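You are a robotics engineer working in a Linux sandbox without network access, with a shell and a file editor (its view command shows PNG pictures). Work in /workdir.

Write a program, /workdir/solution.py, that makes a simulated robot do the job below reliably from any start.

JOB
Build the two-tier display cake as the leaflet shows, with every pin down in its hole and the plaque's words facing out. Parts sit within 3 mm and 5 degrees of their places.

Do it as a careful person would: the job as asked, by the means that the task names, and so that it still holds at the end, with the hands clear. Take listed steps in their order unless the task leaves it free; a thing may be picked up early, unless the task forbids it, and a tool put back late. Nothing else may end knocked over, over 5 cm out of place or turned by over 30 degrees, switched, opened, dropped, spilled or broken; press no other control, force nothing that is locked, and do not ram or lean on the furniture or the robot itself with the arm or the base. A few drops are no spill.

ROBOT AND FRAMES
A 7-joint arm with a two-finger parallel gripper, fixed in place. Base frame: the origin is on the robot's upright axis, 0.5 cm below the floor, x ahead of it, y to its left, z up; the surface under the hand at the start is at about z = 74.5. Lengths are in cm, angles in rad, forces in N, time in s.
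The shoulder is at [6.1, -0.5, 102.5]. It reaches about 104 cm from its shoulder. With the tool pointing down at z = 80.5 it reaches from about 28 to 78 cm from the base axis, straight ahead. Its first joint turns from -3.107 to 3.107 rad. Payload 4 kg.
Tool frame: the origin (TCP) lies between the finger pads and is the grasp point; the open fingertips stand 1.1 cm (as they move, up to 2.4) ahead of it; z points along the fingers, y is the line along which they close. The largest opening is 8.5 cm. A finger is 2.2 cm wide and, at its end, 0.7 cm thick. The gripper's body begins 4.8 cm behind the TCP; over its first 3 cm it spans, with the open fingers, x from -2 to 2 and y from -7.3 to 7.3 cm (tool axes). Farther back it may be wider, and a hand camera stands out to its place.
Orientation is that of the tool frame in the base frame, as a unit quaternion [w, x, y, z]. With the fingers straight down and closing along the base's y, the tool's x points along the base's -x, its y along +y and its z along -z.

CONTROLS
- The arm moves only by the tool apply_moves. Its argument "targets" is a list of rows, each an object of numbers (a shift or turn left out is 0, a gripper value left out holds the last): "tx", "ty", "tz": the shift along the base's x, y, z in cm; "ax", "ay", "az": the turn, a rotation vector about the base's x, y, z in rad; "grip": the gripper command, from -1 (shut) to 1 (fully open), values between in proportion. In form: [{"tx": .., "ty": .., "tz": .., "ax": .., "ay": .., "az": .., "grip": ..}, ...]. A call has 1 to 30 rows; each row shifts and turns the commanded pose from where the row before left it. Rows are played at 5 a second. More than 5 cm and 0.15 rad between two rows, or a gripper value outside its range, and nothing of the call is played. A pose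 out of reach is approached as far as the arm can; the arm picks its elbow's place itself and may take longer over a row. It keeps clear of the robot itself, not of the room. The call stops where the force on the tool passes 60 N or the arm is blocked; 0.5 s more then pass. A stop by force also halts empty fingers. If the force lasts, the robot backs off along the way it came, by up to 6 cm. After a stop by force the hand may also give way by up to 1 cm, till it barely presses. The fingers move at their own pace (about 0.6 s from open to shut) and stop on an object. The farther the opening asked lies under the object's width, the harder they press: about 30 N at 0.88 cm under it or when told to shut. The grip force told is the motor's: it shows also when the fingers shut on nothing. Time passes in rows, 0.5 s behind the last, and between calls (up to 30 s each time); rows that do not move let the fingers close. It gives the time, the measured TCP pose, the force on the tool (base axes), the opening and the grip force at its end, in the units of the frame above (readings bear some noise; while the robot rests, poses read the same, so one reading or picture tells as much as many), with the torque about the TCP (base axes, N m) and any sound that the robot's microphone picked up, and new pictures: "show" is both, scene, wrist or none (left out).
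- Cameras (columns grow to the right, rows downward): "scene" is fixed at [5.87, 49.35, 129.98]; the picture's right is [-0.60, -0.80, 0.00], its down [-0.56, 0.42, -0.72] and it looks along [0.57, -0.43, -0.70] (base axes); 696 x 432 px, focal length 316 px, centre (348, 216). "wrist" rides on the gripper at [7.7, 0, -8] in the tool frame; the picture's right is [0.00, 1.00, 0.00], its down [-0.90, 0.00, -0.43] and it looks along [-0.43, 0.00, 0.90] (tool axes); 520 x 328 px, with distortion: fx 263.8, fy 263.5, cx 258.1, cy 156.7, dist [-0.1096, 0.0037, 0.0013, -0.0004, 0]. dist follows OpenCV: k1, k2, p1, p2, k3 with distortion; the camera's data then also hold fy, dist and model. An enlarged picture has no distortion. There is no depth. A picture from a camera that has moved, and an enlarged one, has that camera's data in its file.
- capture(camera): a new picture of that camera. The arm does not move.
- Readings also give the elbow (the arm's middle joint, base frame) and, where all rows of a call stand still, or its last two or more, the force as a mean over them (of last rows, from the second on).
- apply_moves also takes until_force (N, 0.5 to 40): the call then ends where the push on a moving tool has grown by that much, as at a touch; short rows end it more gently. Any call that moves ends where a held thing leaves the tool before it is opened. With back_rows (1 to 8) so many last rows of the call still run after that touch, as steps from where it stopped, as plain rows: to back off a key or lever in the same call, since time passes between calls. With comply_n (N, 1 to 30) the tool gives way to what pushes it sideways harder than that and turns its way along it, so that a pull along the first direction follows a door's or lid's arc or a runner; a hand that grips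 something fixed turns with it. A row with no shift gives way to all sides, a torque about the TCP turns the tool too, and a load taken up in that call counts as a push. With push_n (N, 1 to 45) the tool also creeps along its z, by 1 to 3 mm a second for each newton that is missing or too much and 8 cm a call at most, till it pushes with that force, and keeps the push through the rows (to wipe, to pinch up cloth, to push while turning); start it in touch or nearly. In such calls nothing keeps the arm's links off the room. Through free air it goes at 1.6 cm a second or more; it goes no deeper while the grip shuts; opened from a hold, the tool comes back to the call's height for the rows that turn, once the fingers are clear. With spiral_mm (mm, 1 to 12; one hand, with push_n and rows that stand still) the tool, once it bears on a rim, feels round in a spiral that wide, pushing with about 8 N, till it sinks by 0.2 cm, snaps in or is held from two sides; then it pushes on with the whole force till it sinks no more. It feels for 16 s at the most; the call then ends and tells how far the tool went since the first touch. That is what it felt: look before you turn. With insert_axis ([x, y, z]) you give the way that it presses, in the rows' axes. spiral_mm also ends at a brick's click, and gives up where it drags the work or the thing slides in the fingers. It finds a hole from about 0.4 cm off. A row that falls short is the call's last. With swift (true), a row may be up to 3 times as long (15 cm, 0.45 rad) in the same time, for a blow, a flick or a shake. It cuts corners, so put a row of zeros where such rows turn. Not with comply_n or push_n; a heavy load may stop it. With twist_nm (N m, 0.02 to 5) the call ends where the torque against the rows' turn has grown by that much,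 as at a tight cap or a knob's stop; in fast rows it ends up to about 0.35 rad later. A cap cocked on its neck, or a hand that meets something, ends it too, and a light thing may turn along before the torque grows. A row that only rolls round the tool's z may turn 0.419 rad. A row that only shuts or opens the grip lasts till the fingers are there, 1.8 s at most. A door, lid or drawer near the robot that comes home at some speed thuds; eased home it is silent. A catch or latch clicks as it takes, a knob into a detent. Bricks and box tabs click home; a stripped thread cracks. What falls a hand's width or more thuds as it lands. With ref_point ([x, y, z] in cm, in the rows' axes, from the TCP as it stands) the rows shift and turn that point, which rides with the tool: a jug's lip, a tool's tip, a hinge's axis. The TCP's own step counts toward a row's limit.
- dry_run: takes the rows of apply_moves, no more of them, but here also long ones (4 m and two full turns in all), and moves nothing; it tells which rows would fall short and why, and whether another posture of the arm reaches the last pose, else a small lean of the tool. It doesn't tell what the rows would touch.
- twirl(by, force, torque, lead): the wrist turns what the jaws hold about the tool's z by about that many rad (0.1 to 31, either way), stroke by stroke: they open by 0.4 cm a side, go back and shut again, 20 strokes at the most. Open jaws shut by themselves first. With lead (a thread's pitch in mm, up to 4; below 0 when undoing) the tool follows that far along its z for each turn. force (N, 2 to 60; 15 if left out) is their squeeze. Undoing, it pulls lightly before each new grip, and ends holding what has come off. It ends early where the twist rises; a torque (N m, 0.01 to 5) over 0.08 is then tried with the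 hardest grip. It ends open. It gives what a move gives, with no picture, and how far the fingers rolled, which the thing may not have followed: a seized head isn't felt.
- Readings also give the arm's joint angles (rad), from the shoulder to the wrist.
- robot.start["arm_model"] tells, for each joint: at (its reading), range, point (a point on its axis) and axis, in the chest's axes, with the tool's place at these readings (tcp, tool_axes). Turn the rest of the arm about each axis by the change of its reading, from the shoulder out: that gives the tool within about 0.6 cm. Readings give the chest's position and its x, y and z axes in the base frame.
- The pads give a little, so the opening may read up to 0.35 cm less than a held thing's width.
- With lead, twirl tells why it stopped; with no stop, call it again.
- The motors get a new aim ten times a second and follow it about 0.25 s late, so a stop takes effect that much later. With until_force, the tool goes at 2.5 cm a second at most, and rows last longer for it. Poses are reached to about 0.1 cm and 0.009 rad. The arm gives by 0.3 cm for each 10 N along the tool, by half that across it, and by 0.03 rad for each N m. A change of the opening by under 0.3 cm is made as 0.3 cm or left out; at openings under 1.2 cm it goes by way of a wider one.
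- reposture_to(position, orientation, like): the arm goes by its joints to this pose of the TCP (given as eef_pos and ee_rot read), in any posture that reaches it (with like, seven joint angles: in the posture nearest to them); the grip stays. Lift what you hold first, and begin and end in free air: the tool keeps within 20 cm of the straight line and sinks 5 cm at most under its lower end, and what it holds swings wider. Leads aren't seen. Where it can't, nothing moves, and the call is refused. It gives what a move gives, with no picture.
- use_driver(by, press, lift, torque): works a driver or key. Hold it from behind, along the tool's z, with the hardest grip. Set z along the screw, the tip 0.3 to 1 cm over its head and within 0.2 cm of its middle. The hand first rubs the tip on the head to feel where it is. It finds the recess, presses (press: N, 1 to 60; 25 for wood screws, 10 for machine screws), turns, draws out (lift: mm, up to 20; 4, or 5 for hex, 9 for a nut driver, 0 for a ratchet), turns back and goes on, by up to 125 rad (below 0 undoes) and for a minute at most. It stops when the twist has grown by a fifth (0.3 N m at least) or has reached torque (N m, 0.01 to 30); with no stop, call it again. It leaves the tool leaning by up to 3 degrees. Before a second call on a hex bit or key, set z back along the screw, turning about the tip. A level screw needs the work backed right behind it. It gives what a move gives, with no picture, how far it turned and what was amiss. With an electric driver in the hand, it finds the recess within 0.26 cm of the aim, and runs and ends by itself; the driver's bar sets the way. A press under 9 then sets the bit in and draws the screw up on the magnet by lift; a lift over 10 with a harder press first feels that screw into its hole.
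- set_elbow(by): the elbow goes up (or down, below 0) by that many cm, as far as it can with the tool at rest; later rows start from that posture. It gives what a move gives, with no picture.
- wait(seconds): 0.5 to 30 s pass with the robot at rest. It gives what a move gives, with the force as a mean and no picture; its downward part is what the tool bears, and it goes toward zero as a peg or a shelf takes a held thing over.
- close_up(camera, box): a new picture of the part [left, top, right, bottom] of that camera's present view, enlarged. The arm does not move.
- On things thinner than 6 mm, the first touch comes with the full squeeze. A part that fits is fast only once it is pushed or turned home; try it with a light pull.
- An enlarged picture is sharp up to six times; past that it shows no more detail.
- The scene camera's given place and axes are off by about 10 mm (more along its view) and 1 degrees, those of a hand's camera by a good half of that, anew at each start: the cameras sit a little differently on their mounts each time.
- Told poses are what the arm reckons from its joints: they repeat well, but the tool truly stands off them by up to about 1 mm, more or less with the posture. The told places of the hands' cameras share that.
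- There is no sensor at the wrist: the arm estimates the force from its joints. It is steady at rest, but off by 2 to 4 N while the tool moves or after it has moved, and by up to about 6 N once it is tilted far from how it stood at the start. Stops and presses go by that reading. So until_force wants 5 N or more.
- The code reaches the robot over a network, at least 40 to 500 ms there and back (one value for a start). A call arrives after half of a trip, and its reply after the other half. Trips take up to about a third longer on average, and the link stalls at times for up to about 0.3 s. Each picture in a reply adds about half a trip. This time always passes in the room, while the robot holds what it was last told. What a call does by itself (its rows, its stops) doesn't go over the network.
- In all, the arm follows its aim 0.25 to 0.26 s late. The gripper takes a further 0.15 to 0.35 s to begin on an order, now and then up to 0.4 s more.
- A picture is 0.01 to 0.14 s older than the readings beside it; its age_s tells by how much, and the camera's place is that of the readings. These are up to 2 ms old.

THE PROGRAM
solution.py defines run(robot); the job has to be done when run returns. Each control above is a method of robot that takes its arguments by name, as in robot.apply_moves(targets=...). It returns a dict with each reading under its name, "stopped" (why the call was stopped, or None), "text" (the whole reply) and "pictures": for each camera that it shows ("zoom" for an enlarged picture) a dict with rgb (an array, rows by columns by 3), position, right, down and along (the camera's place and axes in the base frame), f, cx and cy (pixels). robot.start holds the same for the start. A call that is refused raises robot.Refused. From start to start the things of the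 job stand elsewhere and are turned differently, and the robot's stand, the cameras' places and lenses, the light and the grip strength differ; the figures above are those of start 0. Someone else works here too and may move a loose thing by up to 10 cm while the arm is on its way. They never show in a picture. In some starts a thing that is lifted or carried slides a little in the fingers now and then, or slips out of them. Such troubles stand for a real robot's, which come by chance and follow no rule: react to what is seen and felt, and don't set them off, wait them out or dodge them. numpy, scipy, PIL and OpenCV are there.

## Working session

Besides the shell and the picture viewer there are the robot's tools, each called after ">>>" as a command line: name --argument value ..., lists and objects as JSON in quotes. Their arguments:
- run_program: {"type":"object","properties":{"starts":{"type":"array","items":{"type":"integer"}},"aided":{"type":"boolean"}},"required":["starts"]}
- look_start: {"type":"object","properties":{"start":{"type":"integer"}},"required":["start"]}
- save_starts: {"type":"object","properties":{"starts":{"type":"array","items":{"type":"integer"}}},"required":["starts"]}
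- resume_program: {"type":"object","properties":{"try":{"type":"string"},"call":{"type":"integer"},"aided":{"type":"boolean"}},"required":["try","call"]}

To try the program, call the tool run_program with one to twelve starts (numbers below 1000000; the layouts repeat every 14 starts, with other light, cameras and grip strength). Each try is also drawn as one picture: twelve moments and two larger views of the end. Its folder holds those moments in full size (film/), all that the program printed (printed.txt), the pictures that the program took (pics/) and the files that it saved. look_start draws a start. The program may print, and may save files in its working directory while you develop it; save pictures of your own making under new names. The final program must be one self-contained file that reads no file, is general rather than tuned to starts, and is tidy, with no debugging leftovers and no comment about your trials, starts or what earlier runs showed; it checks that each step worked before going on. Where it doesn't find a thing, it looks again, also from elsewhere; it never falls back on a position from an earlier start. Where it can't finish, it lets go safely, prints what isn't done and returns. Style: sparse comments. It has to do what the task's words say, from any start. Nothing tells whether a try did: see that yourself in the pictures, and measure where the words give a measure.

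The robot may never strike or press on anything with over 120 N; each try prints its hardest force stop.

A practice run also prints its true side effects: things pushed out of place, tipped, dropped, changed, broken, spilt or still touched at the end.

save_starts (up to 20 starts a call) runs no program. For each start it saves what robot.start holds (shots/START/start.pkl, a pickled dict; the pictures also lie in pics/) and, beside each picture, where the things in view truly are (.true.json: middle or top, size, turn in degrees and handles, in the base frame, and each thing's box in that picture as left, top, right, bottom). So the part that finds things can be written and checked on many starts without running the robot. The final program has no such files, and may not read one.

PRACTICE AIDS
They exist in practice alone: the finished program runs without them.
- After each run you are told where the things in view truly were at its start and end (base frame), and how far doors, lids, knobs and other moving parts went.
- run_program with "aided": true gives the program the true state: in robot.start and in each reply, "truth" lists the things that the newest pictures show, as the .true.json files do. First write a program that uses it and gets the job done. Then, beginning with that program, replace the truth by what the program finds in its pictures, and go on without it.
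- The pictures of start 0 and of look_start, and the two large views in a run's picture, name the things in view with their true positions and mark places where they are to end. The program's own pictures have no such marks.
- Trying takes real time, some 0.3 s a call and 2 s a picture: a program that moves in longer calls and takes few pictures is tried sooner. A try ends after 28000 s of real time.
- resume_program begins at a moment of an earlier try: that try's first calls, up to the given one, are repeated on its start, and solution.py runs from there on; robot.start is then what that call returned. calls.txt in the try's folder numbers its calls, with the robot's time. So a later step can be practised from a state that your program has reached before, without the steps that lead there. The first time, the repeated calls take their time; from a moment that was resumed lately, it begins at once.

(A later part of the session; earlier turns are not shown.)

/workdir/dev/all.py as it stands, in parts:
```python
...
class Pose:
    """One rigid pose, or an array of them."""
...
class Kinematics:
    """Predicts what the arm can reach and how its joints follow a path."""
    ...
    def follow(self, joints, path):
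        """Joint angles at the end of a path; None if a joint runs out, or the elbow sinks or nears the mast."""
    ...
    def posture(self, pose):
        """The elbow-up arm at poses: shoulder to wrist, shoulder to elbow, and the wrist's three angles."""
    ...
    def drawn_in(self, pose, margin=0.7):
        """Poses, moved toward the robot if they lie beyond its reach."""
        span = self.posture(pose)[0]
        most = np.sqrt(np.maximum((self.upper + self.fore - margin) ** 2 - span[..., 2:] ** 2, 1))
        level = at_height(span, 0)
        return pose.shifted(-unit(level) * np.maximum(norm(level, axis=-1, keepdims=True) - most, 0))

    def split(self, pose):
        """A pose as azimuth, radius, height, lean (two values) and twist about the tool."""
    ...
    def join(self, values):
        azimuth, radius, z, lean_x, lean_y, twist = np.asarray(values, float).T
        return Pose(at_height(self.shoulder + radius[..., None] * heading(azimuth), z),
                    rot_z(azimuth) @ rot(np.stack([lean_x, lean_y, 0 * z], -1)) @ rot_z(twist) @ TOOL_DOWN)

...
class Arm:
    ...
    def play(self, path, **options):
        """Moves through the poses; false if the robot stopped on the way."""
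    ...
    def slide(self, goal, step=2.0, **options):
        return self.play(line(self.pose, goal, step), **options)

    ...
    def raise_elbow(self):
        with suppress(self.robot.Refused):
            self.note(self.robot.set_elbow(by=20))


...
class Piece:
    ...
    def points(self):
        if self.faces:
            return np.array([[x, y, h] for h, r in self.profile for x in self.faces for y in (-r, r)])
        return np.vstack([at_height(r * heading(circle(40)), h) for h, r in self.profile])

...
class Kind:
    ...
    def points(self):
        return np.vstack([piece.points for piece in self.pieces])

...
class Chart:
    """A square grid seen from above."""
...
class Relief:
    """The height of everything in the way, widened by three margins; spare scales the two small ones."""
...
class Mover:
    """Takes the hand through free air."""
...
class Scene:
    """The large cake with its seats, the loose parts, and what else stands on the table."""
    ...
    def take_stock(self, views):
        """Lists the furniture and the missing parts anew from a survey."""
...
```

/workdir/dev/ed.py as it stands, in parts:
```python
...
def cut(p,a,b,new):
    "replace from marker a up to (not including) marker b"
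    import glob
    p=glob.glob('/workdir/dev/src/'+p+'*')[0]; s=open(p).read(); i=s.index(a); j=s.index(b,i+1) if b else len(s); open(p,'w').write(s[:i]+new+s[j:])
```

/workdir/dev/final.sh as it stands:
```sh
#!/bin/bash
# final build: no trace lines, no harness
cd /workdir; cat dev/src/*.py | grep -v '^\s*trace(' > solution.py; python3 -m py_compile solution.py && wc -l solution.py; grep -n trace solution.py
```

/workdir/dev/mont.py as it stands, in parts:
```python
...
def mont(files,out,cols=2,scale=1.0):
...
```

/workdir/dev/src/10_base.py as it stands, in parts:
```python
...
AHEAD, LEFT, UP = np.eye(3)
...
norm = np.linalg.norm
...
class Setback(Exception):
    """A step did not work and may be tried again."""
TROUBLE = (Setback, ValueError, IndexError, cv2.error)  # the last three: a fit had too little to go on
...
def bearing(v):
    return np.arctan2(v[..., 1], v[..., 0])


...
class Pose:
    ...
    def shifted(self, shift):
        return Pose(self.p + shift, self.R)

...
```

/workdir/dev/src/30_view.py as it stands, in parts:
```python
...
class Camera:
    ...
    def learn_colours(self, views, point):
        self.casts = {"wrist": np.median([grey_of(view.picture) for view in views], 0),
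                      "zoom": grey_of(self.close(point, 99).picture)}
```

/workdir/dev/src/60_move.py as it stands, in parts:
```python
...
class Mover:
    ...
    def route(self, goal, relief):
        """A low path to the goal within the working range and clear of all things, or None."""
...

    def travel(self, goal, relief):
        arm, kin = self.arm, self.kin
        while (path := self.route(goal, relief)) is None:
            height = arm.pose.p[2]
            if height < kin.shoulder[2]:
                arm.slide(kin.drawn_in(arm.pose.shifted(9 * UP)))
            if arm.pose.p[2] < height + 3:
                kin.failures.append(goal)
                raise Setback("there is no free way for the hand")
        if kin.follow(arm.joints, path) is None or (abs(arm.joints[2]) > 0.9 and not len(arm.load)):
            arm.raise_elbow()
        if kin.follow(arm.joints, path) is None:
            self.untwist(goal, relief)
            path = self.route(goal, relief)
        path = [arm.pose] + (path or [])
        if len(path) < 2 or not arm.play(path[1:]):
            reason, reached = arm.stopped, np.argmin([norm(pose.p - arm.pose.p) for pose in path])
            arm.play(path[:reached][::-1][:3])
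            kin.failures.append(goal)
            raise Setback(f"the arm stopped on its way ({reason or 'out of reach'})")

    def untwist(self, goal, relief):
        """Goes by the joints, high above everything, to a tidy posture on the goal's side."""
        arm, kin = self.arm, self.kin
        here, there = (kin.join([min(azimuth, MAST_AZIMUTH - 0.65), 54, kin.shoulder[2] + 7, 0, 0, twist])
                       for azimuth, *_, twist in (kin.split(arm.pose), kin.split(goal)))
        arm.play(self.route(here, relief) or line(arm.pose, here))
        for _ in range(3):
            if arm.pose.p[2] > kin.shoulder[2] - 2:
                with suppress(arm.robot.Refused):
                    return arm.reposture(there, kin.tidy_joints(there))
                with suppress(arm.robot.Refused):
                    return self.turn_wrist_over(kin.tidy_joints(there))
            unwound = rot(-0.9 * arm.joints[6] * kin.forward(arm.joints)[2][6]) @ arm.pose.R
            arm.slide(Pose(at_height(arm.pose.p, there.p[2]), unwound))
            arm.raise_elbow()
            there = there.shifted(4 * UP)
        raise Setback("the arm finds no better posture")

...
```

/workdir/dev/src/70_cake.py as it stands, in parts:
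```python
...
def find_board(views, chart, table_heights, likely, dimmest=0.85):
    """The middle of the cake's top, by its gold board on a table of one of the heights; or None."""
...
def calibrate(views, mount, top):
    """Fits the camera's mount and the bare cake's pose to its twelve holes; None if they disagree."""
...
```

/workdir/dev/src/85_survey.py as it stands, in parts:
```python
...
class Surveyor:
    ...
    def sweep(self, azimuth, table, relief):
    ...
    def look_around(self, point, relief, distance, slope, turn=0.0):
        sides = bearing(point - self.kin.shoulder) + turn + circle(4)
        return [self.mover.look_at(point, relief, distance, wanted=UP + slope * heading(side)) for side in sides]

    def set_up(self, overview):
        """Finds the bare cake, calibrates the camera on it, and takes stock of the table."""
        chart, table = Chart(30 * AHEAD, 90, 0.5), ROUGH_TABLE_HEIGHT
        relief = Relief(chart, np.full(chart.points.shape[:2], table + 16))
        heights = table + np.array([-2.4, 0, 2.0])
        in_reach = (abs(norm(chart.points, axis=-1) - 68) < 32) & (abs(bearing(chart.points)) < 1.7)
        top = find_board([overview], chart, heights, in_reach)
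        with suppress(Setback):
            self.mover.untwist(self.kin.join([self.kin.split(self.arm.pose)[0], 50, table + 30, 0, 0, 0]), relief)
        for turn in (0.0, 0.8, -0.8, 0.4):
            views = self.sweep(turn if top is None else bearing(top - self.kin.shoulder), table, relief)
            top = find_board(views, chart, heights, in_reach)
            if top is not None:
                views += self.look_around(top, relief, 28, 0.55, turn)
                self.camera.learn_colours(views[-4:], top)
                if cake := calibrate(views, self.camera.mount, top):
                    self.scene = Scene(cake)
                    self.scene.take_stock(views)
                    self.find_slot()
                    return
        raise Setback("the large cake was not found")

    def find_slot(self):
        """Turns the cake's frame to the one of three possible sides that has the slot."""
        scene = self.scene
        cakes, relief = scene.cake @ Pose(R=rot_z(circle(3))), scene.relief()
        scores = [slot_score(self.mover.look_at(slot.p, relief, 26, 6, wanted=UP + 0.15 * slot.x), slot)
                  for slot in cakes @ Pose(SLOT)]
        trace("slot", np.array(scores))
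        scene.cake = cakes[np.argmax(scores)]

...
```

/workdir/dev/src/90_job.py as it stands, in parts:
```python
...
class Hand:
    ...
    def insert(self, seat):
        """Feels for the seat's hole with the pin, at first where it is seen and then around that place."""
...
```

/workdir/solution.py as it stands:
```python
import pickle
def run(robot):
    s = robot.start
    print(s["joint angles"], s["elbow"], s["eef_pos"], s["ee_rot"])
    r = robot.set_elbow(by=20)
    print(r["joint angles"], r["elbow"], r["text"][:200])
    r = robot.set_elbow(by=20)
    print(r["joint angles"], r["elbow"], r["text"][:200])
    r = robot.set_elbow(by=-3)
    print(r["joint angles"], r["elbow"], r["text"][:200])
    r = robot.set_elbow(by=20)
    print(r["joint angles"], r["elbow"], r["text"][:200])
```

```bash
cd /workdir && cp dev/final_047.py solution.py; grep -h "body\|blocked" runs/0[2-4]*/out.txt | cut -c1-200 | sed 's/^ *[0-9]* //' | sort | uniq -c | sort -rn | head -20; cat dev/x_dev.py | head -80
```

```text
      1 [79 p29 t120] SHORT arm can: row 1 (row 1: the arm would meet the robot's body; short by 1.9 cm and 0.07 rad)
      1 [77 p29 t118] SHORT arm can: row 1 (row 1: the arm would meet the robot's body; short by 1.8 cm and 0.122 rad)
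      1 [75 p29 t116] SHORT arm can: row 1 (row 1: the arm would meet the robot's body; short by 0.8 cm and 0.122 rad)
      1 [74 p29 t115] SHORT arm can: row 1 (row 1: the arm would meet the robot's body; short by 2.8 cm and 0.0 rad)
      1 [71 p29 t112] SHORT arm can: row 1 (row 1: the arm would meet the robot's body; short by 1.5 cm and 0.07 rad)
      1 [69 p29 t110] SHORT arm can: row 1 (row 1: the arm would meet the robot's body; short by 0.9 cm and 0.052 rad)
      1 [67 p29 t108] SHORT arm can: row 1 (row 1: the arm would meet the robot's body; short by 0.9 cm and 0.105 rad)
      1 [66 p29 t107] SHORT arm can: row 1 (row 1: the arm would meet the robot's body; short by 3.0 cm and 0.0 rad)
      1 [64 p29 t105] SHORT arm can: row 1 (row 1: the arm would meet the robot's body; short by 2.2 cm and 0.07 rad)
      1 [62 p29 t102] SHORT arm can: row 9 (row 9: the arm would meet the robot's body; short by 1.8 cm and 0.035 rad)
      1 [341 p105 t686] SHORT arm can: row 1 (row 1: the arm would meet the robot's body; short by 3.5 cm and 0.0 rad)
      1 [339 p105 t684] SHORT arm can: row 1 (row 1: the arm would meet the robot's body; short by 2.6 cm and 0.017 rad)
      1 [297 p96 t645] SHORT m can: row 27 (row 27: the arm would meet the robot's body; short by 2.9 cm and 0.087 rad)
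      1 [108 p37 t202] SHORT arm can: row 2 (row 2: the arm would meet the robot's body; short by 0.9 cm and 0.017 rad)


import pickle, time, sys, traceback
MAXSB=5; SB=[]
class Abort(BaseException): pass
LOG=[]; SPY=[None]; STATE=[]; SV=[None]; CONS=sys.stdout
np.set_printoptions(precision=2,suppress=True,linewidth=200)
class Spy:
    def __init__(s,robot):
        s.r=robot; s.start=robot.start; s.Refused=robot.Refused; s.n=0; s.opening=robot.start['gripper_width']; s.truth=robot.start.get('truth'); s.t=0; s.last=robot.start
        for k,p in robot.start['pictures'].items(): s.keep('start_'+k,p)
    def keep(s,tag,p):
        q=dict(p); q['rgb']=cv2.imencode('.png',p['rgb'])[1]; LOG.append((tag,q,s.n,None,s.opening,s.truth))
    def __getattr__(s,name):
        def f(**k):
            try: r=getattr(s.r,name)(**k)
            except s.Refused as e: trace('REFUSED',name,str(e)[:150]); raise
            s.n+=1; s.opening=r.get('gripper_width',s.opening); s.t=r.get('t',s.t)
            if 'ft_force' in r: s.last=r
            if name in('reposture_to','set_elbow'): trace(name,np.array(r['joint angles']))
            if r.get('stopped') and (k.get('until_force',0)!=6 or 'left' in r['stopped']): trace('STOP',r['stopped'][:150],r.get('eef_pos'),'F')
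            for l in r.get('text','').split('\n'):
                if 'short' in l and name=='apply_moves': trace('SHORT',l[max(l.index('short')-60,0):][:200])
                if 'sound' in l.lower() or 'heard' in l.lower(): trace('SOUND',l[:150])
            for p in (r.get('pictures') or {}).values():
                s.truth=r.get('truth'); s.keep('/'.join(x.name for x in traceback.extract_stack()[-4:-1]),p); p['index']=len(LOG)-1
            return r
        return f
TNAME={'strawberry':'wax strawberry','pillar':'cake pillar','candle':'birthday candle','small cake':'small display cake','plaque':'plaque'}
TMID={'strawberry':.95,'pillar':1.9,'candle':2.15,'small cake':3.7,'plaque':.95}
def xtilt(p): return round(float(np.degrees(angle_between(p.z,UP))),1)
def xfmt(a):
    if isinstance(a,str) and a=='F': return 'F'+str(np.array(SPY[0].last['ft_force']).round(1))
    if isinstance(a,Part):
        s=f'{a.kind.name} {a.centre} tilt {xtilt(a.pose)}'; c=a.pose.p+a.pose.z*TMID.get(a.kind.name,.7)
        T=[t for t in (SPY[0].truth or []) if TNAME.get(a.kind.name,a.kind.name) in t['name'] and 'centre' in t]
        if T:
            t=min(T,key=lambda t:norm(t['centre']-c)); s+=f" <true {np.array(t['centre'])-c} tilt {t.get('tilt')}>"
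        return s
    if isinstance(a,Plan):
        if a.cost==np.inf: return 'NONE'
        g=a.grasp.tool
        return f"cost {a.cost:.2f} lean {180-xtilt(a.tool):.0f} gamma {np.degrees(np.arctan2(-g.x[2],-g.z[2])):.0f} skew {np.degrees(np.arcsin(g.y[2])):.0f} gc {a.grasp.cost:.2f} room {a.room} "+(f'seat {a.seat.place}' if a.seat else f'HOP {a.rest.p} tilt {xtilt(a.rest)}')
    if isinstance(a,Surveyor):
        SV[0]=a; return f'{a.scene.cake.p} {np.degrees(bearing(a.scene.cake.x)):.1f} '+'; '.join(f'{p.kind.name[:5]}{p.centre.round(1)}' for p in a.scene.loose)
    return str(a)
def trace(*a):
    s=f'[{SPY[0].n} p{len(LOG)-1} t{SPY[0].t:.0f}] '+' '.join(xfmt(x) for x in a); print(s,flush=True)
    if a[0] in('SETBACK','END'): print(s[:160],file=CONS)
    if a[0]=='SETBACK':
        if not isinstance(a[1],Setback): traceback.print_exc(file=sys.stdout)
        SB.append(sum(s.filled for s in SV[0].scene.seats))
        if SB.count(SB[-1])>=MAXSB: raise Abort
    if SV[0] and a[0] in('scene','plan','SETBACK','in hand','track','measured','seated','END','stock'):
        sc=SV[0].scene; P=lambda p:p and (p.p,p.R); c=SV[0].camera
        STATE.append(dict(tag=a[0],n=SPY[0].n,pic=len(LOG)-1,cake=P(sc.cake),table=sc.table,leaflet=P(sc.leaflet),filled=[s.filled for s in sc.seats],loose=[(p.kind.name,P(p.pose),p.measured) for p in sc.loose],
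            part=[(x.kind.name,P(x.pose)) for x in a if isinstance(x,Part)],arm=(P(SV[0].arm.pose),SV[0].arm.joints,SV[0].arm.opening,SV[0].arm.load),
            maps=(sc.chart.corner,[cv2.imencode('.png',(m*8.).astype(np.uint8))[1] for m in(sc.racks,sc.furniture,sc.bare)],list(sc.known_top)) if a[0] in('scene','stock') else None))
        if a[0]=='scene': np.save('cal.npy',np.r_[c.mount.shift,rotvec(c.mount.turn),sc.cake.p,bearing(sc.cake.x),c.casts['wrist'],c.casts['zoom'],c.on_tool.p,rotvec(c.on_tool.R)])
xrun=run
def run(robot):
    sys.stdout=open('out.txt','w'); SPY[0]=robot=Spy(robot); t=time.time()
    try: xrun(robot)
    except Abort: pass
    except Exception: traceback.print_exc(file=sys.stdout); print(traceback.format_exc()[-300:],file=CONS)
    trace('END',SV[0] and sum(s.filled for s in SV[0].scene.seats),'real',round(time.time()-t),'cpu',round(time.process_time()))
    pickle.dump(LOG,open('log.pkl','wb')); pickle.dump((STATE,{k:v for k,v in robot.start.items() if k!='pictures'}),open('state.pkl','wb')); sys.stdout.flush()
```

```bash
cd /workdir/dev && python3 - <<'E'
from ed import *
cut('60_',"    def travel(self, goal, relief):","    def untwist(self, goal, relief):",'''    def route_from_above(self, goal, relief):
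        """A route to the goal; the hand rises first for as long as there is none."""
        arm, kin = self.arm, self.kin
        while (path := self.route(goal, relief)) is None:
            height = arm.pose.p[2]
            if height < kin.shoulder[2]:
                arm.slide(kin.drawn_in(arm.pose.shifted(9 * UP)))
            if arm.pose.p[2] < height + 3:
                kin.failures.append(goal)
                raise Setback("there is no free way for the hand")
        return path

    def travel(self, goal, relief):
        """Goes to a pose; where the arm gets in its own way, it tries again in a better posture."""
        arm, kin = self.arm, self.kin
        for attempt in range(3):
            path = self.route_from_above(goal, relief)
            if attempt or kin.follow(arm.joints, path) is None or (abs(arm.joints[2]) > 0.9 and not len(arm.load)):
                arm.raise_elbow()
            if attempt > 1 or kin.follow(arm.joints, path) is None:
                self.untwist(goal, relief)
                path = self.route(goal, relief)
            path = [arm.pose] + (path or [])
            if len(path) > 1 and arm.play(path[1:]):
                return
            reason, reached = arm.stopped or "out of reach", np.argmin([norm(pose.p - arm.pose.p) for pose in path])
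            arm.play(path[:reached][::-1][:3])
            if "robot's body" not in reason:
                break
        kin.failures.append(goal)
        raise Setback(f"the arm stopped on its way ({reason})")

''')
cut('85_',"        for turn in (0.0, 0.8, -0.8, 0.4):","    def find_slot(self):",'''        for turn in (0.0, 0.8, -0.8, 0.4):
            views = self.sweep(turn if top is None else bearing(top - self.kin.shoulder), table, relief)
            if (top := find_board(views, chart, heights, in_reach)) is None:
                continue
            with suppress(*TROUBLE):
                views += self.look_around(top, relief, 28, 0.55, turn)
                self.camera.learn_colours(views[-4:], top)
                if cake := calibrate(views, self.camera.mount, top):
                    self.scene = Scene(cake)
                    self.scene.take_stock(views)
                    return self.find_slot()
        raise Setback("the large cake and its slot were not found")

''')
E
cd /workdir; cat dev/ed.py; sed -n 30,75p dev/src/60_move.py; sed -n 28,55p dev/src/85_survey.py; grep -n "TROUBLE =" -B3 -A3 dev/src/10_base.py; grep -n "def learn_colours" -A28 dev/src/30_view.py; grep -n "def calibrate" -A45 dev/src/70_cake.py
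```

```text
def sub(p,a,b,c=1):
    import glob
    p=glob.glob('/workdir/dev/src/'+p+'*')[0]; s=open(p).read(); assert a in s,(p,a); open(p,'w').write(s.replace(a,b) if c==0 else s.replace(a,b,c))
def cut(p,a,b,new):
    "replace from marker a up to (not including) marker b"
    import glob
    p=glob.glob('/workdir/dev/src/'+p+'*')[0]; s=open(p).read(); i=s.index(a); j=s.index(b,i+1) if b else len(s); open(p,'w').write(s[:i]+new+s[j:])
                    return [*kin.arc(ends[0], first), *kin.arc(first, second), *kin.arc(second, ends[1])]
        return None

    def route_from_above(self, goal, relief):
        """A route to the goal; the hand rises first for as long as there is none."""
        arm, kin = self.arm, self.kin
        while (path := self.route(goal, relief)) is None:
            height = arm.pose.p[2]
            if height < kin.shoulder[2]:
                arm.slide(kin.drawn_in(arm.pose.shifted(9 * UP)))
            if arm.pose.p[2] < height + 3:
                kin.failures.append(goal)
                raise Setback("there is no free way for the hand")
        return path

    def travel(self, goal, relief):
        """Goes to a pose; where the arm gets in its own way, it tries again in a better posture."""
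        arm, kin = self.arm, self.kin
        for attempt in range(3):
            path = self.route_from_above(goal, relief)
            if attempt or kin.follow(arm.joints, path) is None or (abs(arm.joints[2]) > 0.9 and not len(arm.load)):
                arm.raise_elbow()
            if attempt > 1 or kin.follow(arm.joints, path) is None:
                self.untwist(goal, relief)
                path = self.route(goal, relief)
            path = [arm.pose] + (path or [])
            if len(path) > 1 and arm.play(path[1:]):
                return
            reason, reached = arm.stopped or "out of reach", np.argmin([norm(pose.p - arm.pose.p) for pose in path])
            arm.play(path[:reached][::-1][:3])
            if "robot's body" not in reason:
                break
        kin.failures.append(goal)
        raise Setback(f"the arm stopped on its way ({reason})")

    def untwist(self, goal, relief):
        """Goes by the joints, high above everything, to a tidy posture on the goal's side."""
        arm, kin = self.arm, self.kin
        here, there = (kin.join([min(azimuth, MAST_AZIMUTH - 0.65), 54, kin.shoulder[2] + 7, 0, 0, twist])
                       for azimuth, *_, twist in (kin.split(arm.pose), kin.split(goal)))
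        arm.play(self.route(here, relief) or line(arm.pose, here))
        for _ in range(3):
            if arm.pose.p[2] > kin.shoulder[2] - 2:
                with suppress(arm.robot.Refused):
                    return arm.reposture(there, kin.tidy_joints(there))
                with suppress(arm.robot.Refused):

    def set_up(self, overview):
        """Finds the bare cake, calibrates the camera on it, and takes stock of the table."""
        chart, table = Chart(30 * AHEAD, 90, 0.5), ROUGH_TABLE_HEIGHT
        relief = Relief(chart, np.full(chart.points.shape[:2], table + 16))
        heights = table + np.array([-2.4, 0, 2.0])
        in_reach = (abs(norm(chart.points, axis=-1) - 68) < 32) & (abs(bearing(chart.points)) < 1.7)
        top = find_board([overview], chart, heights, in_reach)
        with suppress(Setback):
            self.mover.untwist(self.kin.join([self.kin.split(self.arm.pose)[0], 50, table + 30, 0, 0, 0]), relief)
        for turn in (0.0, 0.8, -0.8, 0.4):
            views = self.sweep(turn if top is None else bearing(top - self.kin.shoulder), table, relief)
            if (top := find_board(views, chart, heights, in_reach)) is None:
                continue
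            with suppress(*TROUBLE):
                views += self.look_around(top, relief, 28, 0.55, turn)
                self.camera.learn_colours(views[-4:], top)
                if cake := calibrate(views, self.camera.mount, top):
                    self.scene = Scene(cake)
                    self.scene.take_stock(views)
                    return self.find_slot()
        raise Setback("the large cake and its slot were not found")

    def find_slot(self):
        """Turns the cake's frame to the one of three possible sides that has the slot."""
        scene = self.scene
        cakes, relief = scene.cake @ Pose(R=rot_z(circle(3))), scene.relief()
        scores = [slot_score(self.mover.look_at(slot.p, relief, 26, 6, wanted=UP + 0.15 * slot.x), slot)
20-    """A step did not work and may be tried again."""
21-
22-
23:TROUBLE = (Setback, ValueError, IndexError, cv2.error)  # the last three: a fit had too little to go on
24-
25-
26-# ---------------------------------------------------------------- geometry
208:    def learn_colours(self, views, point):
209-        self.casts = {"wrist": np.median([grey_of(view.picture) for view in views], 0),
210-                      "zoom": grey_of(self.close(point, 99).picture)}
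211-
212-
53:def calibrate(views, mount, top):
54-    """Fits the camera's mount and the bare cake's pose to its twelve holes; None if they disagree."""
55-    found = [(view, pose) for view in views if (pose := match_holes(view, top, TOP_HOLES, 0.15))]
56-    if len(found) < 4:
57-        return None
58-    yaw = np.angle(sum(np.exp(3j * bearing(pose.x)) for _, pose in found)) / 3
59-    pairs = [(view, *pair_holes(view, view.holes(top), Pose(pose.p, rot_z(yaw)).carry(TOP_HOLES), 1.3))
60-             for view, pose in found]
61-
62-    def misses(values):
63-        mount.set(values[:6])
64-        places = Pose(values[6:9], rot_z(values[9])).carry(TOP_HOLES)
65-        return np.concatenate([(view.project(places[index]) - pixels).ravel() for view, index, pixels in pairs]
66-                              + [values[:3] / 2, values[3:6] / 0.04])
67-
68-    fit = least_squares(misses, np.r_[np.zeros(6), top, yaw], loss="soft_l1")
69-    if np.percentile(abs(fit.fun), 92) > 1.5:
70-        return None
71-    places = Pose(fit.x[6:9], rot_z(fit.x[9])).carry(TOP_HOLES)
72-    pairs = [(view, *pair_holes(view, view.holes(top), places, 0.6)) for view in views]
73-    values = least_squares(misses, fit.x, loss="soft_l1", f_scale=0.5).x
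74-    mount.set(values[:6])
75-    return Pose(values[6:9], rot_z(values[9]))
76-
77-
78-def slot_score(view, slot):
79-    """How clearly a view shows the lines of the slot at a pose."""
80-    points = slot.carry(outer(np.arange(-0.5, 0.5, 0.04), AHEAD)[:, None] + outer(np.arange(-1.5, 1.6, 0.3), LEFT))
81-    light = view.sample(view.layer("light"), view.project(points)).mean(1)
82-    return abs(np.diff(light)).sum() / (light.mean() + 0.2)
83-
84-
85-def seen_holes(view, places, reach):
86-    """The places that show as holes in a view, each as (view, place, pixel)."""
87-    index, pixels = pair_holes(view, view.holes(places.mean(0), 0.25), places, reach) if len(places) else ([], [])
88-    return [(view, places[k], pixel) for k, pixel in zip(index, pixels)]
89-
90-
91-def fit_marks(marks, pivot, play, axes=np.eye(3)):
92-    """The move about a pivot that brings places onto their pixels, and how far each then misses."""
93-    def move(values):
94-        turn = rot(axes @ values[3:])
95-        return Pose(pivot + axes @ values[:3] - turn @ pivot, turn)
96-
97-    def misses(values):
98-        places = move(values).carry(np.array([place for _, place, _ in marks]))
```

```bash
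cd /workdir && dev/final.sh; python3 dev/lint.py
```

```text
2347 solution.py
unused def run
unused def __matmul__
```

>>> run_program --starts '[138,143,144,145,146,147,148,149]'

```text
start 138: the program ran to its end; ended at 1458 s after 726 calls; force stops 0; side effects: none; picture: runs/050_start138/film.png
truly, at the start (base frame, cm): large display cake middle [42.6, 42.2, 77.5], turned -53.0 degrees; wax strawberry middle [19.9, 77.2, 74.9], turned -79.0 degrees; green melon ball middle [38.1, 75.1, 74.6], turned -43.0 degrees; orange melon ball middle [36.8, 55.4, 74.6], turned -164.0 degrees; wax strawberry middle [20.4, 45.5, 74.9], turned 97.0 degrees; green melon ball middle [16.4, 46.3, 75.1], turned 28.0 degrees; orange melon ball middle [0.6, 58.9, 74.6], turned -160.0 degrees; wax strawberry middle [43.5, 72.1, 74.9], turned -34.0 degrees; green melon ball middle [28.4, 41.3, 75.3], turned -61.0 degrees; orange melon ball middle [31.4, 71.2, 74.6], turned 154.0 degrees; cake pillar middle [16.5, 44.3, 76.7], turned -21.0 degrees; cake pillar middle [54.5, 24.7, 76.7], turned -60.0 degrees; cake pillar middle [42.3, 23.2, 76.7], turned -100.0 degrees; small display cake middle [67.1, 45.4, 78.5], turned -123.0 degrees; birthday candle middle [51.0, -2.0, 78.1], turned 124.0 degrees; birthday candle middle [44.7, 15.9, 78.1], turned 124.0 degrees
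truly, at the end (base frame, cm): large display cake middle [42.6, 42.2, 77.5], turned -53.0 degrees; wax strawberry middle [41.7, 49.2, 82.2], turned -32.0 degrees; green melon ball middle [49.4, 44.3, 81.9], turned 93.0 degrees; orange melon ball middle [35.5, 42.5, 81.9], turned -105.0 degrees; wax strawberry middle [36.9, 38.0, 82.2], turned 67.0 degrees; green melon ball middle [37.4, 47.0, 81.9], turned -63.0 degrees; orange melon ball middle [46.4, 48.2, 81.9], turned -72.0 degrees; wax strawberry middle [49.1, 39.4, 82.2], turned -172.0 degrees; orange melon ball middle [45.8, 35.9, 81.9], turned -98.0 degrees; cake pillar middle [43.0, 38.7, 83.1], turned -109.0 degrees; cake pillar middle [45.5, 44.4, 83.1], turned 157.0 degrees; small display cake middle [42.6, 42.3, 90.2], turned -53.0 degrees; birthday candle middle [38.9, 41.8, 93.5], turned 70.0 degrees; birthday candle middle [44.8, 39.4, 93.5], turned 146.0 degrees; birthday candle middle [40.4, 45.2, 93.5], turned 10.0 degrees; birthday candle middle [46.3, 42.7, 93.5], turned -169.0 degrees
The cake is built.

start 143: the program ran to its end; ended at 1522 s after 766 calls; force stops 0; side effects: none; picture: runs/050_start143/film.png
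truly, at the start (base frame, cm): large display cake middle [63.3, 17.7, 78.3], turned -87.0 degrees; wax strawberry middle [69.6, 56.8, 75.7], turned -2.0 degrees; green melon ball middle [64.4, 36.3, 76.1], turned 151.0 degrees; orange melon ball middle [65.5, 41.4, 75.4], turned -64.0 degrees; wax strawberry middle [40.2, 26.3, 75.7], turned 78.0 degrees; green melon ball middle [32.1, 49.3, 75.4], turned 152.0 degrees; orange melon ball middle [50.7, 22.5, 75.4], turned 119.0 degrees; wax strawberry middle [40.0, 4.4, 75.7], turned 54.0 degrees; green melon ball middle [28.7, 51.4, 75.6], turned -99.0 degrees; orange melon ball middle [66.9, 30.2, 75.9], turned -127.0 degrees; cake pillar middle [47.9, -0.9, 77.5], turned 17.0 degrees; cake pillar middle [45.3, -11.6, 77.5], turned 15.0 degrees; cake pillar middle [73.7, 0.9, 77.5], turned -157.0 degrees; small display cake middle [84.5, -0.2, 79.3], turned -87.0 degrees; birthday candle middle [59.9, -24.6, 78.9], turned 112.0 degrees; birthday candle middle [57.4, -5.8, 78.9], turned 112.0 degrees
truly, at the end (base frame, cm): large display cake middle [63.3, 17.7, 78.3], turned -87.0 degrees; wax strawberry middle [66.5, 24.0, 83.0], turned -159.0 degrees; green melon ball middle [70.1, 15.7, 82.7], turned -56.0 degrees; orange melon ball middle [57.6, 21.9, 82.7], turned -104.0 degrees; wax strawberry middle [56.2, 17.3, 83.0], turned 11.0 degrees; green melon ball middle [61.6, 24.6, 82.7], turned 133.0 degrees; orange melon ball middle [69.8, 20.5, 82.7], turned -74.0 degrees; wax strawberry middle [67.2, 11.7, 83.0], turned 17.0 degrees; green melon ball middle [58.1, 12.8, 82.7], turned 17.0 degrees; orange melon ball middle [62.5, 10.7, 82.7], turned 128.0 degrees; cake pillar middle [66.9, 18.0, 83.9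], turned 110.0 degrees; cake pillar middle [61.7, 14.5, 83.9], turned 140.0 degrees; small display cake middle [63.3, 17.8, 91.0], turned -86.0 degrees; birthday candle middle [60.0, 19.4, 94.3], turned 56.0 degrees; birthday candle middle [66.7, 16.2, 94.3], turned 176.0 degrees; birthday candle middle [63.1, 21.5, 94.3], turned -35.0 degrees
The cake is built.

start 144: the program ran to its end; ended at 1469 s after 738 calls; force stops 0; side effects: none; picture: runs/050_start144/film.png
truly, at the start (base frame, cm): large display cake middle [45.5, 45.9, 78.5], turned -57.0 degrees; wax strawberry middle [13.0, 73.5, 75.9], turned 128.0 degrees; green melon ball middle [35.1, 33.1, 76.4], turned -150.0 degrees; orange melon ball middle [6.1, 59.6, 75.9], turned 158.0 degrees; wax strawberry middle [20.1, 34.9, 76.0], turned 46.0 degrees; green melon ball middle [12.2, 50.4, 76.4], turned 168.0 degrees; orange melon ball middle [29.4, 87.7, 76.4], turned 82.0 degrees; wax strawberry middle [23.0, 85.6, 76.0], turned 32.0 degrees; green melon ball middle [44.7, 61.8, 75.6], turned -20.0 degrees; orange melon ball middle [39.0, 57.1, 76.4], turned 127.0 degrees; cake pillar middle [37.9, 10.1, 77.7], turned 46.0 degrees; cake pillar middle [36.2, 17.7, 77.7], turned -83.0 degrees; cake pillar middle [61.1, 1.8, 77.7], turned -175.0 degrees; small display cake middle [68.8, 27.6, 79.5], turned -34.0 degrees; birthday candle middle [50.5, 6.8, 79.1], turned 122.0 degrees; birthday candle middle [44.7, 24.9, 79.1], turned 122.0 degrees
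truly, at the end (base frame, cm): large display cake middle [45.5, 45.9, 78.5], turned -57.0 degrees; green melon ball middle [40.6, 51.1, 83.0], turned 137.0 degrees; orange melon ball middle [49.8, 51.5, 83.0], turned -100.0 degrees; wax strawberry middle [39.5, 42.0, 83.3], turned -12.0 degrees; green melon ball middle [43.4, 39.1, 83.0], turned 131.0 degrees; orange melon ball middle [38.5, 46.7, 83.0], turned -9.0 degrees; wax strawberry middle [45.1, 52.9, 83.3], turned -40.0 degrees; green melon ball middle [52.4, 47.5, 83.0], turned 165.0 degrees; orange melon ball middle [48.2, 39.3, 83.0], turned -75.0 degrees; cake pillar middle [45.7, 42.2, 84.1], turned -28.0 degrees; cake pillar middle [42.3, 47.5, 84.1], turned 115.0 degrees; small display cake middle [45.5, 45.8, 91.2], turned -57.0 degrees; birthday candle middle [43.4, 48.9, 94.5], turned 170.0 degrees; birthday candle middle [49.2, 46.0, 94.5], turned -145.0 degrees; birthday candle middle [47.5, 42.7, 94.5], turned -24.0 degrees; birthday candle middle [41.8, 45.6, 94.5], turned 156.0 degrees
The cake is built.

start 145: the program ran to its end; ended at 1367 s after 729 calls; force stops 0; side effects: none; picture: runs/050_start145/film.png
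truly, at the start (base frame, cm): large display cake middle [40.8, 43.6, 78.6], turned -55.0 degrees; wax strawberry middle [34.8, 60.7, 76.1], turned -145.0 degrees; green melon ball middle [12.6, 50.8, 76.5], turned -95.0 degrees; orange melon ball middle [4.5, 54.9, 76.5], turned -138.0 degrees; wax strawberry middle [27.6, 73.3, 76.0], turned -150.0 degrees; green melon ball middle [-4.5, 70.1, 75.8], turned 142.0 degrees; orange melon ball middle [10.4, 78.3, 75.8], turned 66.0 degrees; wax strawberry middle [41.2, 63.9, 76.1], turned -176.0 degrees; green melon ball middle [28.6, 38.1, 76.5], turned -10.0 degrees; orange melon ball middle [16.3, 35.4, 75.8], turned 158.0 degrees; cake pillar middle [37.9, 11.2, 77.8], turned 27.0 degrees; cake pillar middle [64.4, -1.3, 77.8], turned -16.0 degrees; cake pillar middle [30.4, 24.2, 77.8], turned -16.0 degrees; small display cake middle [65.2, 34.0, 79.6], turned 49.0 degrees; birthday candle middle [51.5, 4.5, 79.2], turned 125.0 degrees; birthday candle middle [44.7, 22.2, 79.2], turned 125.0 degrees
truly, at the end (base frame, cm): large display cake middle [40.8, 43.6, 78.6], turned -55.0 degrees; wax strawberry middle [40.2, 50.6, 83.4], turned 110.0 degrees; green melon ball middle [39.0, 36.7, 83.1], turned -172.0 degrees; orange melon ball middle [43.8, 37.1, 83.1], turned 109.0 degrees; wax strawberry middle [47.2, 40.6, 83.4], turned 70.0 degrees; green melon ball middle [47.7, 45.4, 83.1], turned 119.0 degrees; orange melon ball middle [44.9, 49.4, 83.1], turned -69.0 degrees; wax strawberry middle [35.0, 39.5, 83.4], turned 51.0 degrees; green melon ball middle [35.8, 48.6, 83.1], turned 79.0 degrees; orange melon ball middle [33.7, 44.1, 83.1], turned -91.0 degrees; cake pillar middle [37.5, 45.1,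 84.2], turned -164.0 degrees; cake pillar middle [43.8, 45.7, 84.2], turned 51.0 degrees; cake pillar middle [41.1, 40.0, 84.2], turned 79.0 degrees; small display cake middle [40.8, 43.6, 91.3], turned -175.0 degrees; birthday candle middle [42.9, 40.5, 94.6], turned 146.0 degrees; birthday candle middle [44.5, 43.9, 94.6], turned -110.0 degrees
The cake is built.

start 146: the program ran to its end; ended at 1526 s after 757 calls; force stops 0; side effects: none; picture: runs/050_start146/film.png
truly, at the start (base frame, cm): large display cake middle [45.7, 52.4, 77.1], turned 125.0 degrees; wax strawberry middle [41.8, 71.2, 74.5], turned -77.0 degrees; green melon ball middle [25.6, 48.5, 74.2], turned -36.0 degrees; orange melon ball middle [14.5, 55.7, 75.0], turned -108.0 degrees; wax strawberry middle [19.7, 83.4, 74.5], turned -168.0 degrees; green melon ball middle [11.9, 55.4, 75.0], turned -179.0 degrees; orange melon ball middle [12.1, 52.9, 74.4], turned 122.0 degrees; wax strawberry middle [27.5, 84.5, 74.5], turned 5.0 degrees; green melon ball middle [5.9, 73.5, 75.0], turned 30.0 degrees; orange melon ball middle [32.2, 49.4, 75.0], turned -24.0 degrees; cake pillar middle [31.5, 28.4, 76.3], turned 171.0 degrees; cake pillar middle [28.8, 33.1, 76.3], turned 72.0 degrees; cake pillar middle [63.8, 14.8, 76.3], turned 126.0 degrees; small display cake middle [58.7, 35.2, 78.1], turned -125.0 degrees; birthday candle middle [48.9, 11.0, 77.7], turned 128.0 degrees; birthday candle middle [41.3, 28.3, 77.7], turned 128.0 degrees
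truly, at the end (base frame, cm): large display cake middle [45.7, 52.4, 77.1], turned 125.0 degrees; wax strawberry middle [39.3, 55.4, 81.8], turned -25.0 degrees; green melon ball middle [47.5, 59.3, 81.5], turned 155.0 degrees; orange melon ball middle [52.8, 51.8, 81.5], turned 7.0 degrees; wax strawberry middle [46.4, 45.3, 81.8], turned -68.0 degrees; green melon ball middle [50.7, 47.4, 81.5], turned 139.0 degrees; orange melon ball middle [41.6, 46.6, 81.5], turned -86.0 degrees; wax strawberry middle [51.5, 56.5, 81.8], turned 67.0 degrees; green melon ball middle [38.9, 50.5, 81.5], turned 34.0 degrees; orange melon ball middle [42.7, 58.8, 81.5], turned 24.0 degrees; small display cake middle [45.7, 52.5, 89.8], turned -115.0 degrees; birthday candle middle [42.0, 52.1, 93.1], turned 43.0 degrees; birthday candle middle [49.4, 52.8, 93.1], turned -108.0 degrees; birthday candle middle [43.6, 55.5, 93.1], turned -76.0 degrees; birthday candle middle [44.2, 49.1, 93.1], turned -77.0 degrees; birthday candle middle [47.8, 49.5, 93.1], turned -18.0 degrees
The cake is built.

start 147: the program ran to its end; ended at 1520 s after 767 calls; force stops 0; side effects: none; picture: runs/050_start147/film.png
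truly, at the start (base frame, cm): large display cake middle [47.2, 55.4, 77.1], turned -131.0 degrees; wax strawberry middle [22.4, 52.9, 74.6], turned -141.0 degrees; green melon ball middle [9.0, 58.4, 75.2], turned 17.0 degrees; orange melon ball middle [36.3, 45.3, 74.3], turned -35.0 degrees; wax strawberry middle [40.9, 39.5, 74.5], turned -139.0 degrees; green melon ball middle [24.6, 81.6, 75.0], turned -130.0 degrees; orange melon ball middle [19.7, 49.6, 74.3], turned -126.0 degrees; wax strawberry middle [13.4, 83.0, 74.5], turned -98.0 degrees; green melon ball middle [13.4, 72.7, 74.2], turned 105.0 degrees; orange melon ball middle [31.0, 78.9, 74.2], turned 167.0 degrees; cake pillar middle [64.4, 9.8, 76.4], turned -94.0 degrees; cake pillar middle [38.9, 29.0, 76.4], turned -80.0 degrees; cake pillar middle [71.9, 16.8, 76.4], turned 120.0 degrees; small display cake middle [67.5, 41.2, 78.2], turned -9.0 degrees; birthday candle middle [61.1, 18.6, 77.7], turned 140.0 degrees; birthday candle middle [50.0, 34.0, 77.7], turned 140.0 degrees
truly, at the end (base frame, cm): large display cake middle [47.3, 55.4, 77.1], turned -131.0 degrees; wax strawberry middle [42.0, 60.1, 81.9], turned -28.0 degrees; green melon ball middle [40.2, 55.6, 81.6], turned 167.0 degrees; orange melon ball middle [41.8, 51.0, 81.6], turned 92.0 degrees; orange melon ball middle [46.2, 62.5, 81.6], turned -140.0 degrees; wax strawberry middle [45.9, 48.5, 81.9], turned -81.0 degrees; green melon ball middle [50.7, 49.2, 81.6], turned -37.0 degrees; cake pillar middle [43.9, 54.3, 82.7], turned -151.0 degrees; small display cake middle [47.3, 55.4, 89.8], turned -12.0 degrees; birthday candle middle [44.8, 52.7, 93.2], turned 143.0 degrees; birthday candle middle [46.2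, 58.9, 93.2], turned -111.0 degrees; birthday candle middle [48.5, 51.9, 93.2], turned -38.0 degrees; birthday candle middle [43.7, 56.1, 93.2], turned -157.0 degrees; birthday candle middle [50.9, 54.6, 93.2], turned -112.0 degrees; birthday candle middle [49.8, 58.1, 93.2], turned -172.0 degrees; birthday plaque middle [39.2, 62.5, 76.6], turned -131.0 degrees
The cake is built.

start 148: the program ran to its end; ended at 1280 s after 679 calls; force stops 0; side effects: none; picture: runs/050_start148/film.png
truly, at the start (base frame, cm): large display cake middle [47.6, 39.8, 78.6], turned -38.0 degrees; wax strawberry middle [11.4, 64.6, 76.1], turned 74.0 degrees; green melon ball middle [39.7, 67.8, 75.8], turned -25.0 degrees; orange melon ball middle [21.8, 39.6, 75.8], turned -140.0 degrees; wax strawberry middle [29.1, 68.6, 76.0], turned 80.0 degrees; green melon ball middle [22.8, 75.4, 75.7], turned 114.0 degrees; orange melon ball middle [9.3, 62.0, 76.5], turned -75.0 degrees; wax strawberry middle [25.4, 28.6, 76.1], turned -121.0 degrees; green melon ball middle [43.3, 25.4, 76.5], turned -65.0 degrees; orange melon ball middle [7.4, 48.7, 75.8], turned -78.0 degrees; cake pillar middle [58.9, 20.3, 77.9], turned -143.0 degrees; cake pillar middle [41.2, 15.0, 77.9], turned -94.0 degrees; cake pillar middle [54.3, 23.8, 77.9], turned 179.0 degrees; small display cake middle [71.5, 30.6, 79.7], turned -28.0 degrees; birthday candle middle [64.3, 0.0, 79.2], turned 138.0 degrees; birthday candle middle [53.8, 15.8, 79.2], turned 138.0 degrees
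truly, at the end (base frame, cm): large display cake middle [47.6, 39.8, 78.6], turned -38.0 degrees; green melon ball middle [47.9, 32.7, 83.1], turned -88.0 degrees; orange melon ball middle [49.8, 46.6, 83.1], turned 159.0 degrees; wax strawberry middle [54.7, 38.9, 83.4], turned 37.0 degrees; green melon ball middle [53.6, 43.6, 83.1], turned 151.0 degrees; orange melon ball middle [52.4, 34.6, 83.1], turned 51.0 degrees; wax strawberry middle [43.3, 34.2, 83.4], turned 111.0 degrees; green melon ball middle [41.3, 43.1, 83.1], turned 149.0 degrees; orange melon ball middle [40.7, 38.3, 83.1], turned -135.0 degrees; cake pillar middle [49.0, 36.4, 84.2], turned -116.0 degrees; cake pillar middle [49.8, 42.6, 84.2], turned -83.0 degrees; small display cake middle [47.7, 39.8, 91.3], turned -157.0 degrees; birthday candle middle [51.1, 41.2, 94.7], turned 116.0 degrees; birthday candle middle [44.7, 42.0, 94.7], turned -170.0 degrees; birthday candle middle [50.6, 37.5, 94.7], turned 175.0 degrees; birthday candle middle [48.2, 43.4, 94.7], turned -50.0 degrees
The cake is built.

start 149: the program ran to its end; ended at 1464 s after 709 calls; force stops 0; side effects: none; picture: runs/050_start149/film.png
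truly, at the start (base frame, cm): large display cake middle [53.2, 15.9, 77.8], turned -87.0 degrees; wax strawberry middle [68.6, 41.5, 75.3], turned -160.0 degrees; green melon ball middle [43.1, 54.7, 75.4], turned 80.0 degrees; orange melon ball middle [40.5, 33.0, 74.9], turned 106.0 degrees; wax strawberry middle [28.6, 36.9, 75.2], turned 102.0 degrees; green melon ball middle [42.1, 51.9, 75.7], turned -168.0 degrees; orange melon ball middle [35.6, 27.7, 74.9], turned 61.0 degrees; wax strawberry middle [35.1, 47.2, 75.3], turned -171.0 degrees; green melon ball middle [34.5, 33.0, 74.9], turned -122.0 degrees; orange melon ball middle [65.6, 36.5, 75.1], turned -84.0 degrees; cake pillar middle [32.3, -6.3, 77.0], turned 76.0 degrees; cake pillar middle [38.0, 5.9, 77.0], turned 128.0 degrees; cake pillar middle [31.8, 14.0, 77.0], turned -164.0 degrees; small display cake middle [64.3, -7.2, 78.8], turned 34.0 degrees; birthday candle middle [39.6, -23.6, 78.4], turned 91.0 degrees; birthday candle middle [44.1, -5.1, 78.4], turned 91.0 degrees
truly, at the end (base frame, cm): large display cake middle [53.2, 15.9, 77.8], turned -87.0 degrees; wax strawberry middle [57.2, 10.0, 82.6], turned -25.0 degrees; green melon ball middle [60.0, 13.8, 82.2], turned 54.0 degrees; orange melon ball middle [52.4, 8.8, 82.2], turned -137.0 degrees; wax strawberry middle [56.4, 22.3, 82.6], turned -104.0 degrees; green melon ball middle [51.6, 22.8, 82.2], turned -133.0 degrees; orange melon ball middle [59.7, 18.7, 82.2], turned 28.0 degrees; wax strawberry middle [46.1, 15.5, 82.6], turned 45.0 degrees; green melon ball middle [48.1, 11.0, 82.2], turned -5.0 degrees; orange melon ball middle [47.5, 20.2, 82.2], turned 12.0 degrees; cake pillar middle [51.6, 12.7, 83.4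], turned -131.0 degrees; cake pillar middle [51.3, 18.9, 83.4], turned -89.0 degrees; cake pillar middle [56.8, 16.1, 83.4], turned -85.0 degrees; small display cake middle [53.2, 15.9, 90.5], turned 33.0 degrees; birthday candle middle [53.4, 12.2, 93.8], turned -147.0 degrees; birthday candle middle [49.9, 17.6, 93.8], turned 169.0 degrees
The cake is built.
```

View /workdir/runs/050_start147/film.png

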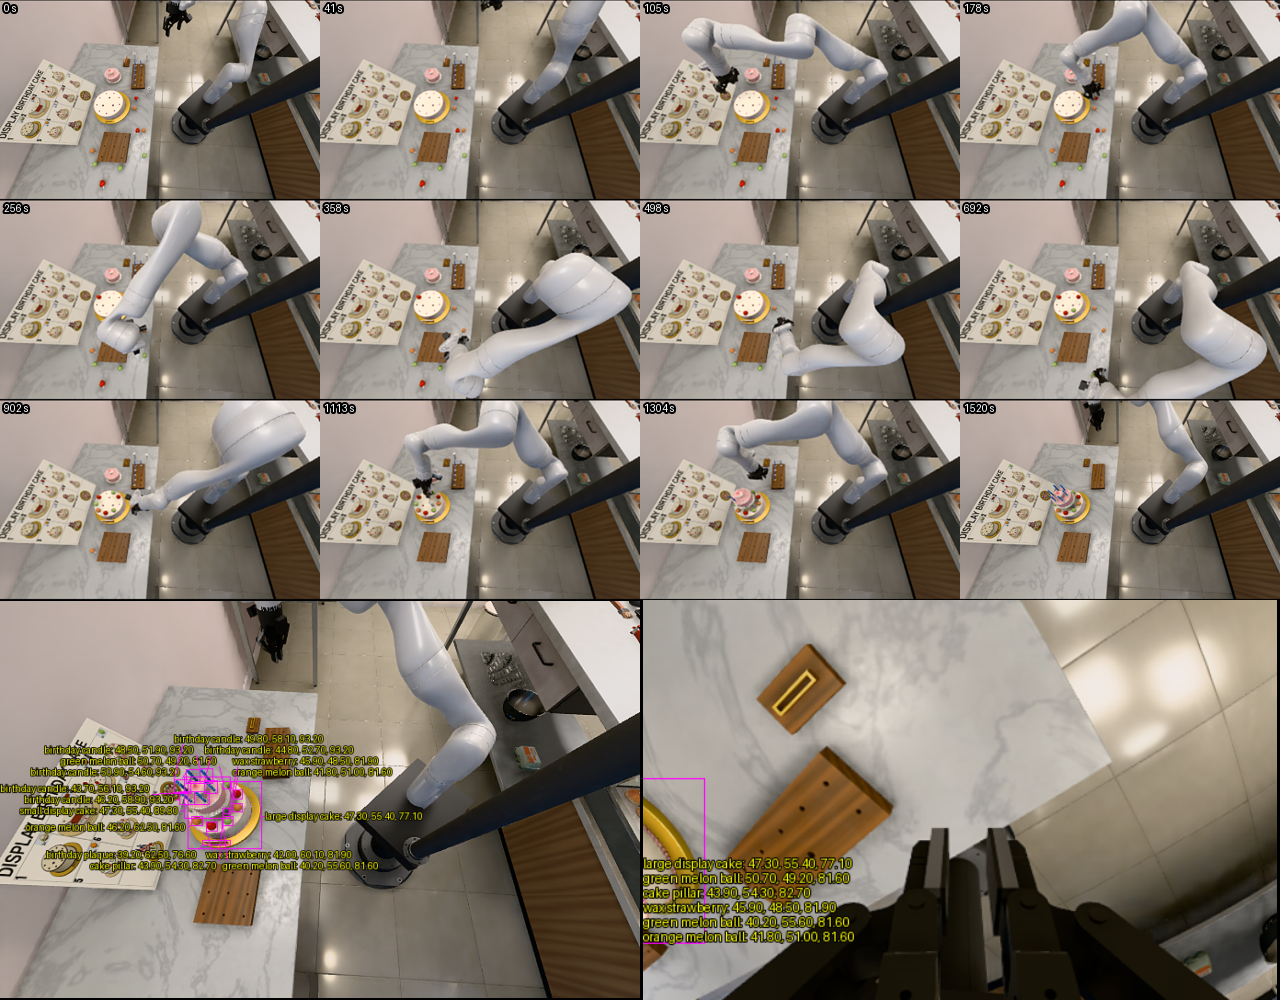

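```bash
cd /workdir; ls runs/050_start147/film runs/050_start147/pics | tail -22; cat dev/mont.py; sed -n 52,64p runs/050_start138/calls.txt
```

```text
796_zoom.json
796_zoom.png
798_zoom.json
798_zoom.png
802_zoom.json
802_zoom.png
806_zoom.json
806_zoom.png
808_wrist.json
808_wrist.png
809_zoom.json
809_zoom.png
815_zoom.json
815_zoom.png
817_wrist.json
817_wrist.png
819_wrist.json
819_wrist.png
821_wrist.json
821_wrist.png
824_wrist.json
824_wrist.png
import cv2, numpy as np, sys
def mont(files,out,cols=2,scale=1.0):
    ims=[cv2.imread(f) if isinstance(f,str) else f for f in files]
    ims=[cv2.resize(i,None,fx=scale,fy=scale,interpolation=cv2.INTER_CUBIC if scale>1 else cv2.INTER_AREA) for i in ims]
    h=max(i.shape[0] for i in ims); w=max(i.shape[1] for i in ims)
    rows=(len(ims)+cols-1)//cols
    M=np.zeros((rows*h,cols*w,3),np.uint8)
    for k,i in enumerate(ims):
        M[k//cols*h:k//cols*h+i.shape[0],k%cols*w:k%cols*w+i.shape[1]]=i
    cv2.imwrite(out,M)
if __name__=='__main__':
    mont(sys.argv[4:],sys.argv[1],int(sys.argv[2]),float(sys.argv[3]))
52 105.0 s close_up
53 106.9 s apply_moves
54 107.1 s close_up
55 110.8 s apply_moves
56 111.0 s close_up
57 116.0 s apply_moves
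58 116.2 s close_up
59 119.3 s apply_moves
60 119.5 s close_up
61 122.8 s apply_moves
62 123.0 s close_up
63 125.5 s apply_moves
64 127.9 s apply_moves
```

```bash
cd /workdir && cp solution.py dev/final_050.py && cat >> solution.py <<'E'

def run(robot):
    class Spy:
        start, Refused = robot.start, robot.Refused
        def __getattr__(s, n):
            def f(**k):
                r = getattr(robot, n)(**k)
                print(n, r.get("joint angles"), r.get("eef_pos"), (r.get("stopped") or "")[:80])
                return r
            return f
    import pickle
    st = dict(robot.start)
    if "arm_model" not in st: print("no model")
    spy = Spy()
    arm = Arm(spy); kin = Kinematics(st)
    mover = Mover(arm, None, kin)
    chart = Chart(30 * AHEAD, 90, 0.5)
    relief = Relief(chart, np.full(chart.points.shape[:2], 83.0))
    a = arm.pose
    b = Pose(np.array([30.16, 40.47, 91.23]), Rotation.from_quat(np.roll([0.004, 0.973, -0.029, 0.228], -1)).as_matrix())
    sa, sb = kin.split(a), kin.split(b)
    mover.travel(kin.join(sb + 0.3 * (sb - sa)), relief)
    print("ok")
E
cat > dev/t_end.py <<'E'
import sys,glob,cv2
sys.path.insert(0,'dev')
from mont import mont
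fs=[]
for d in sorted(glob.glob(f'runs/{sys.argv[1]}_start*'))[int(sys.argv[2]):int(sys.argv[3])]:
    w=sorted(glob.glob(d+'/pics/*_wrist.png'),key=lambda f:int(f.split('/')[-1].split('_')[0]))[-4:]
    for f in w:
        im=cv2.imread(f)[10:250,80:440].copy(); cv2.putText(im,d[-3:],(3,16),0,.6,(255,0,255),2); fs.append(im)
mont(fs,'dev/a.png',4,1.15)
E
python3 dev/t_end.py 050 0 4
```

```text
(no output)
```

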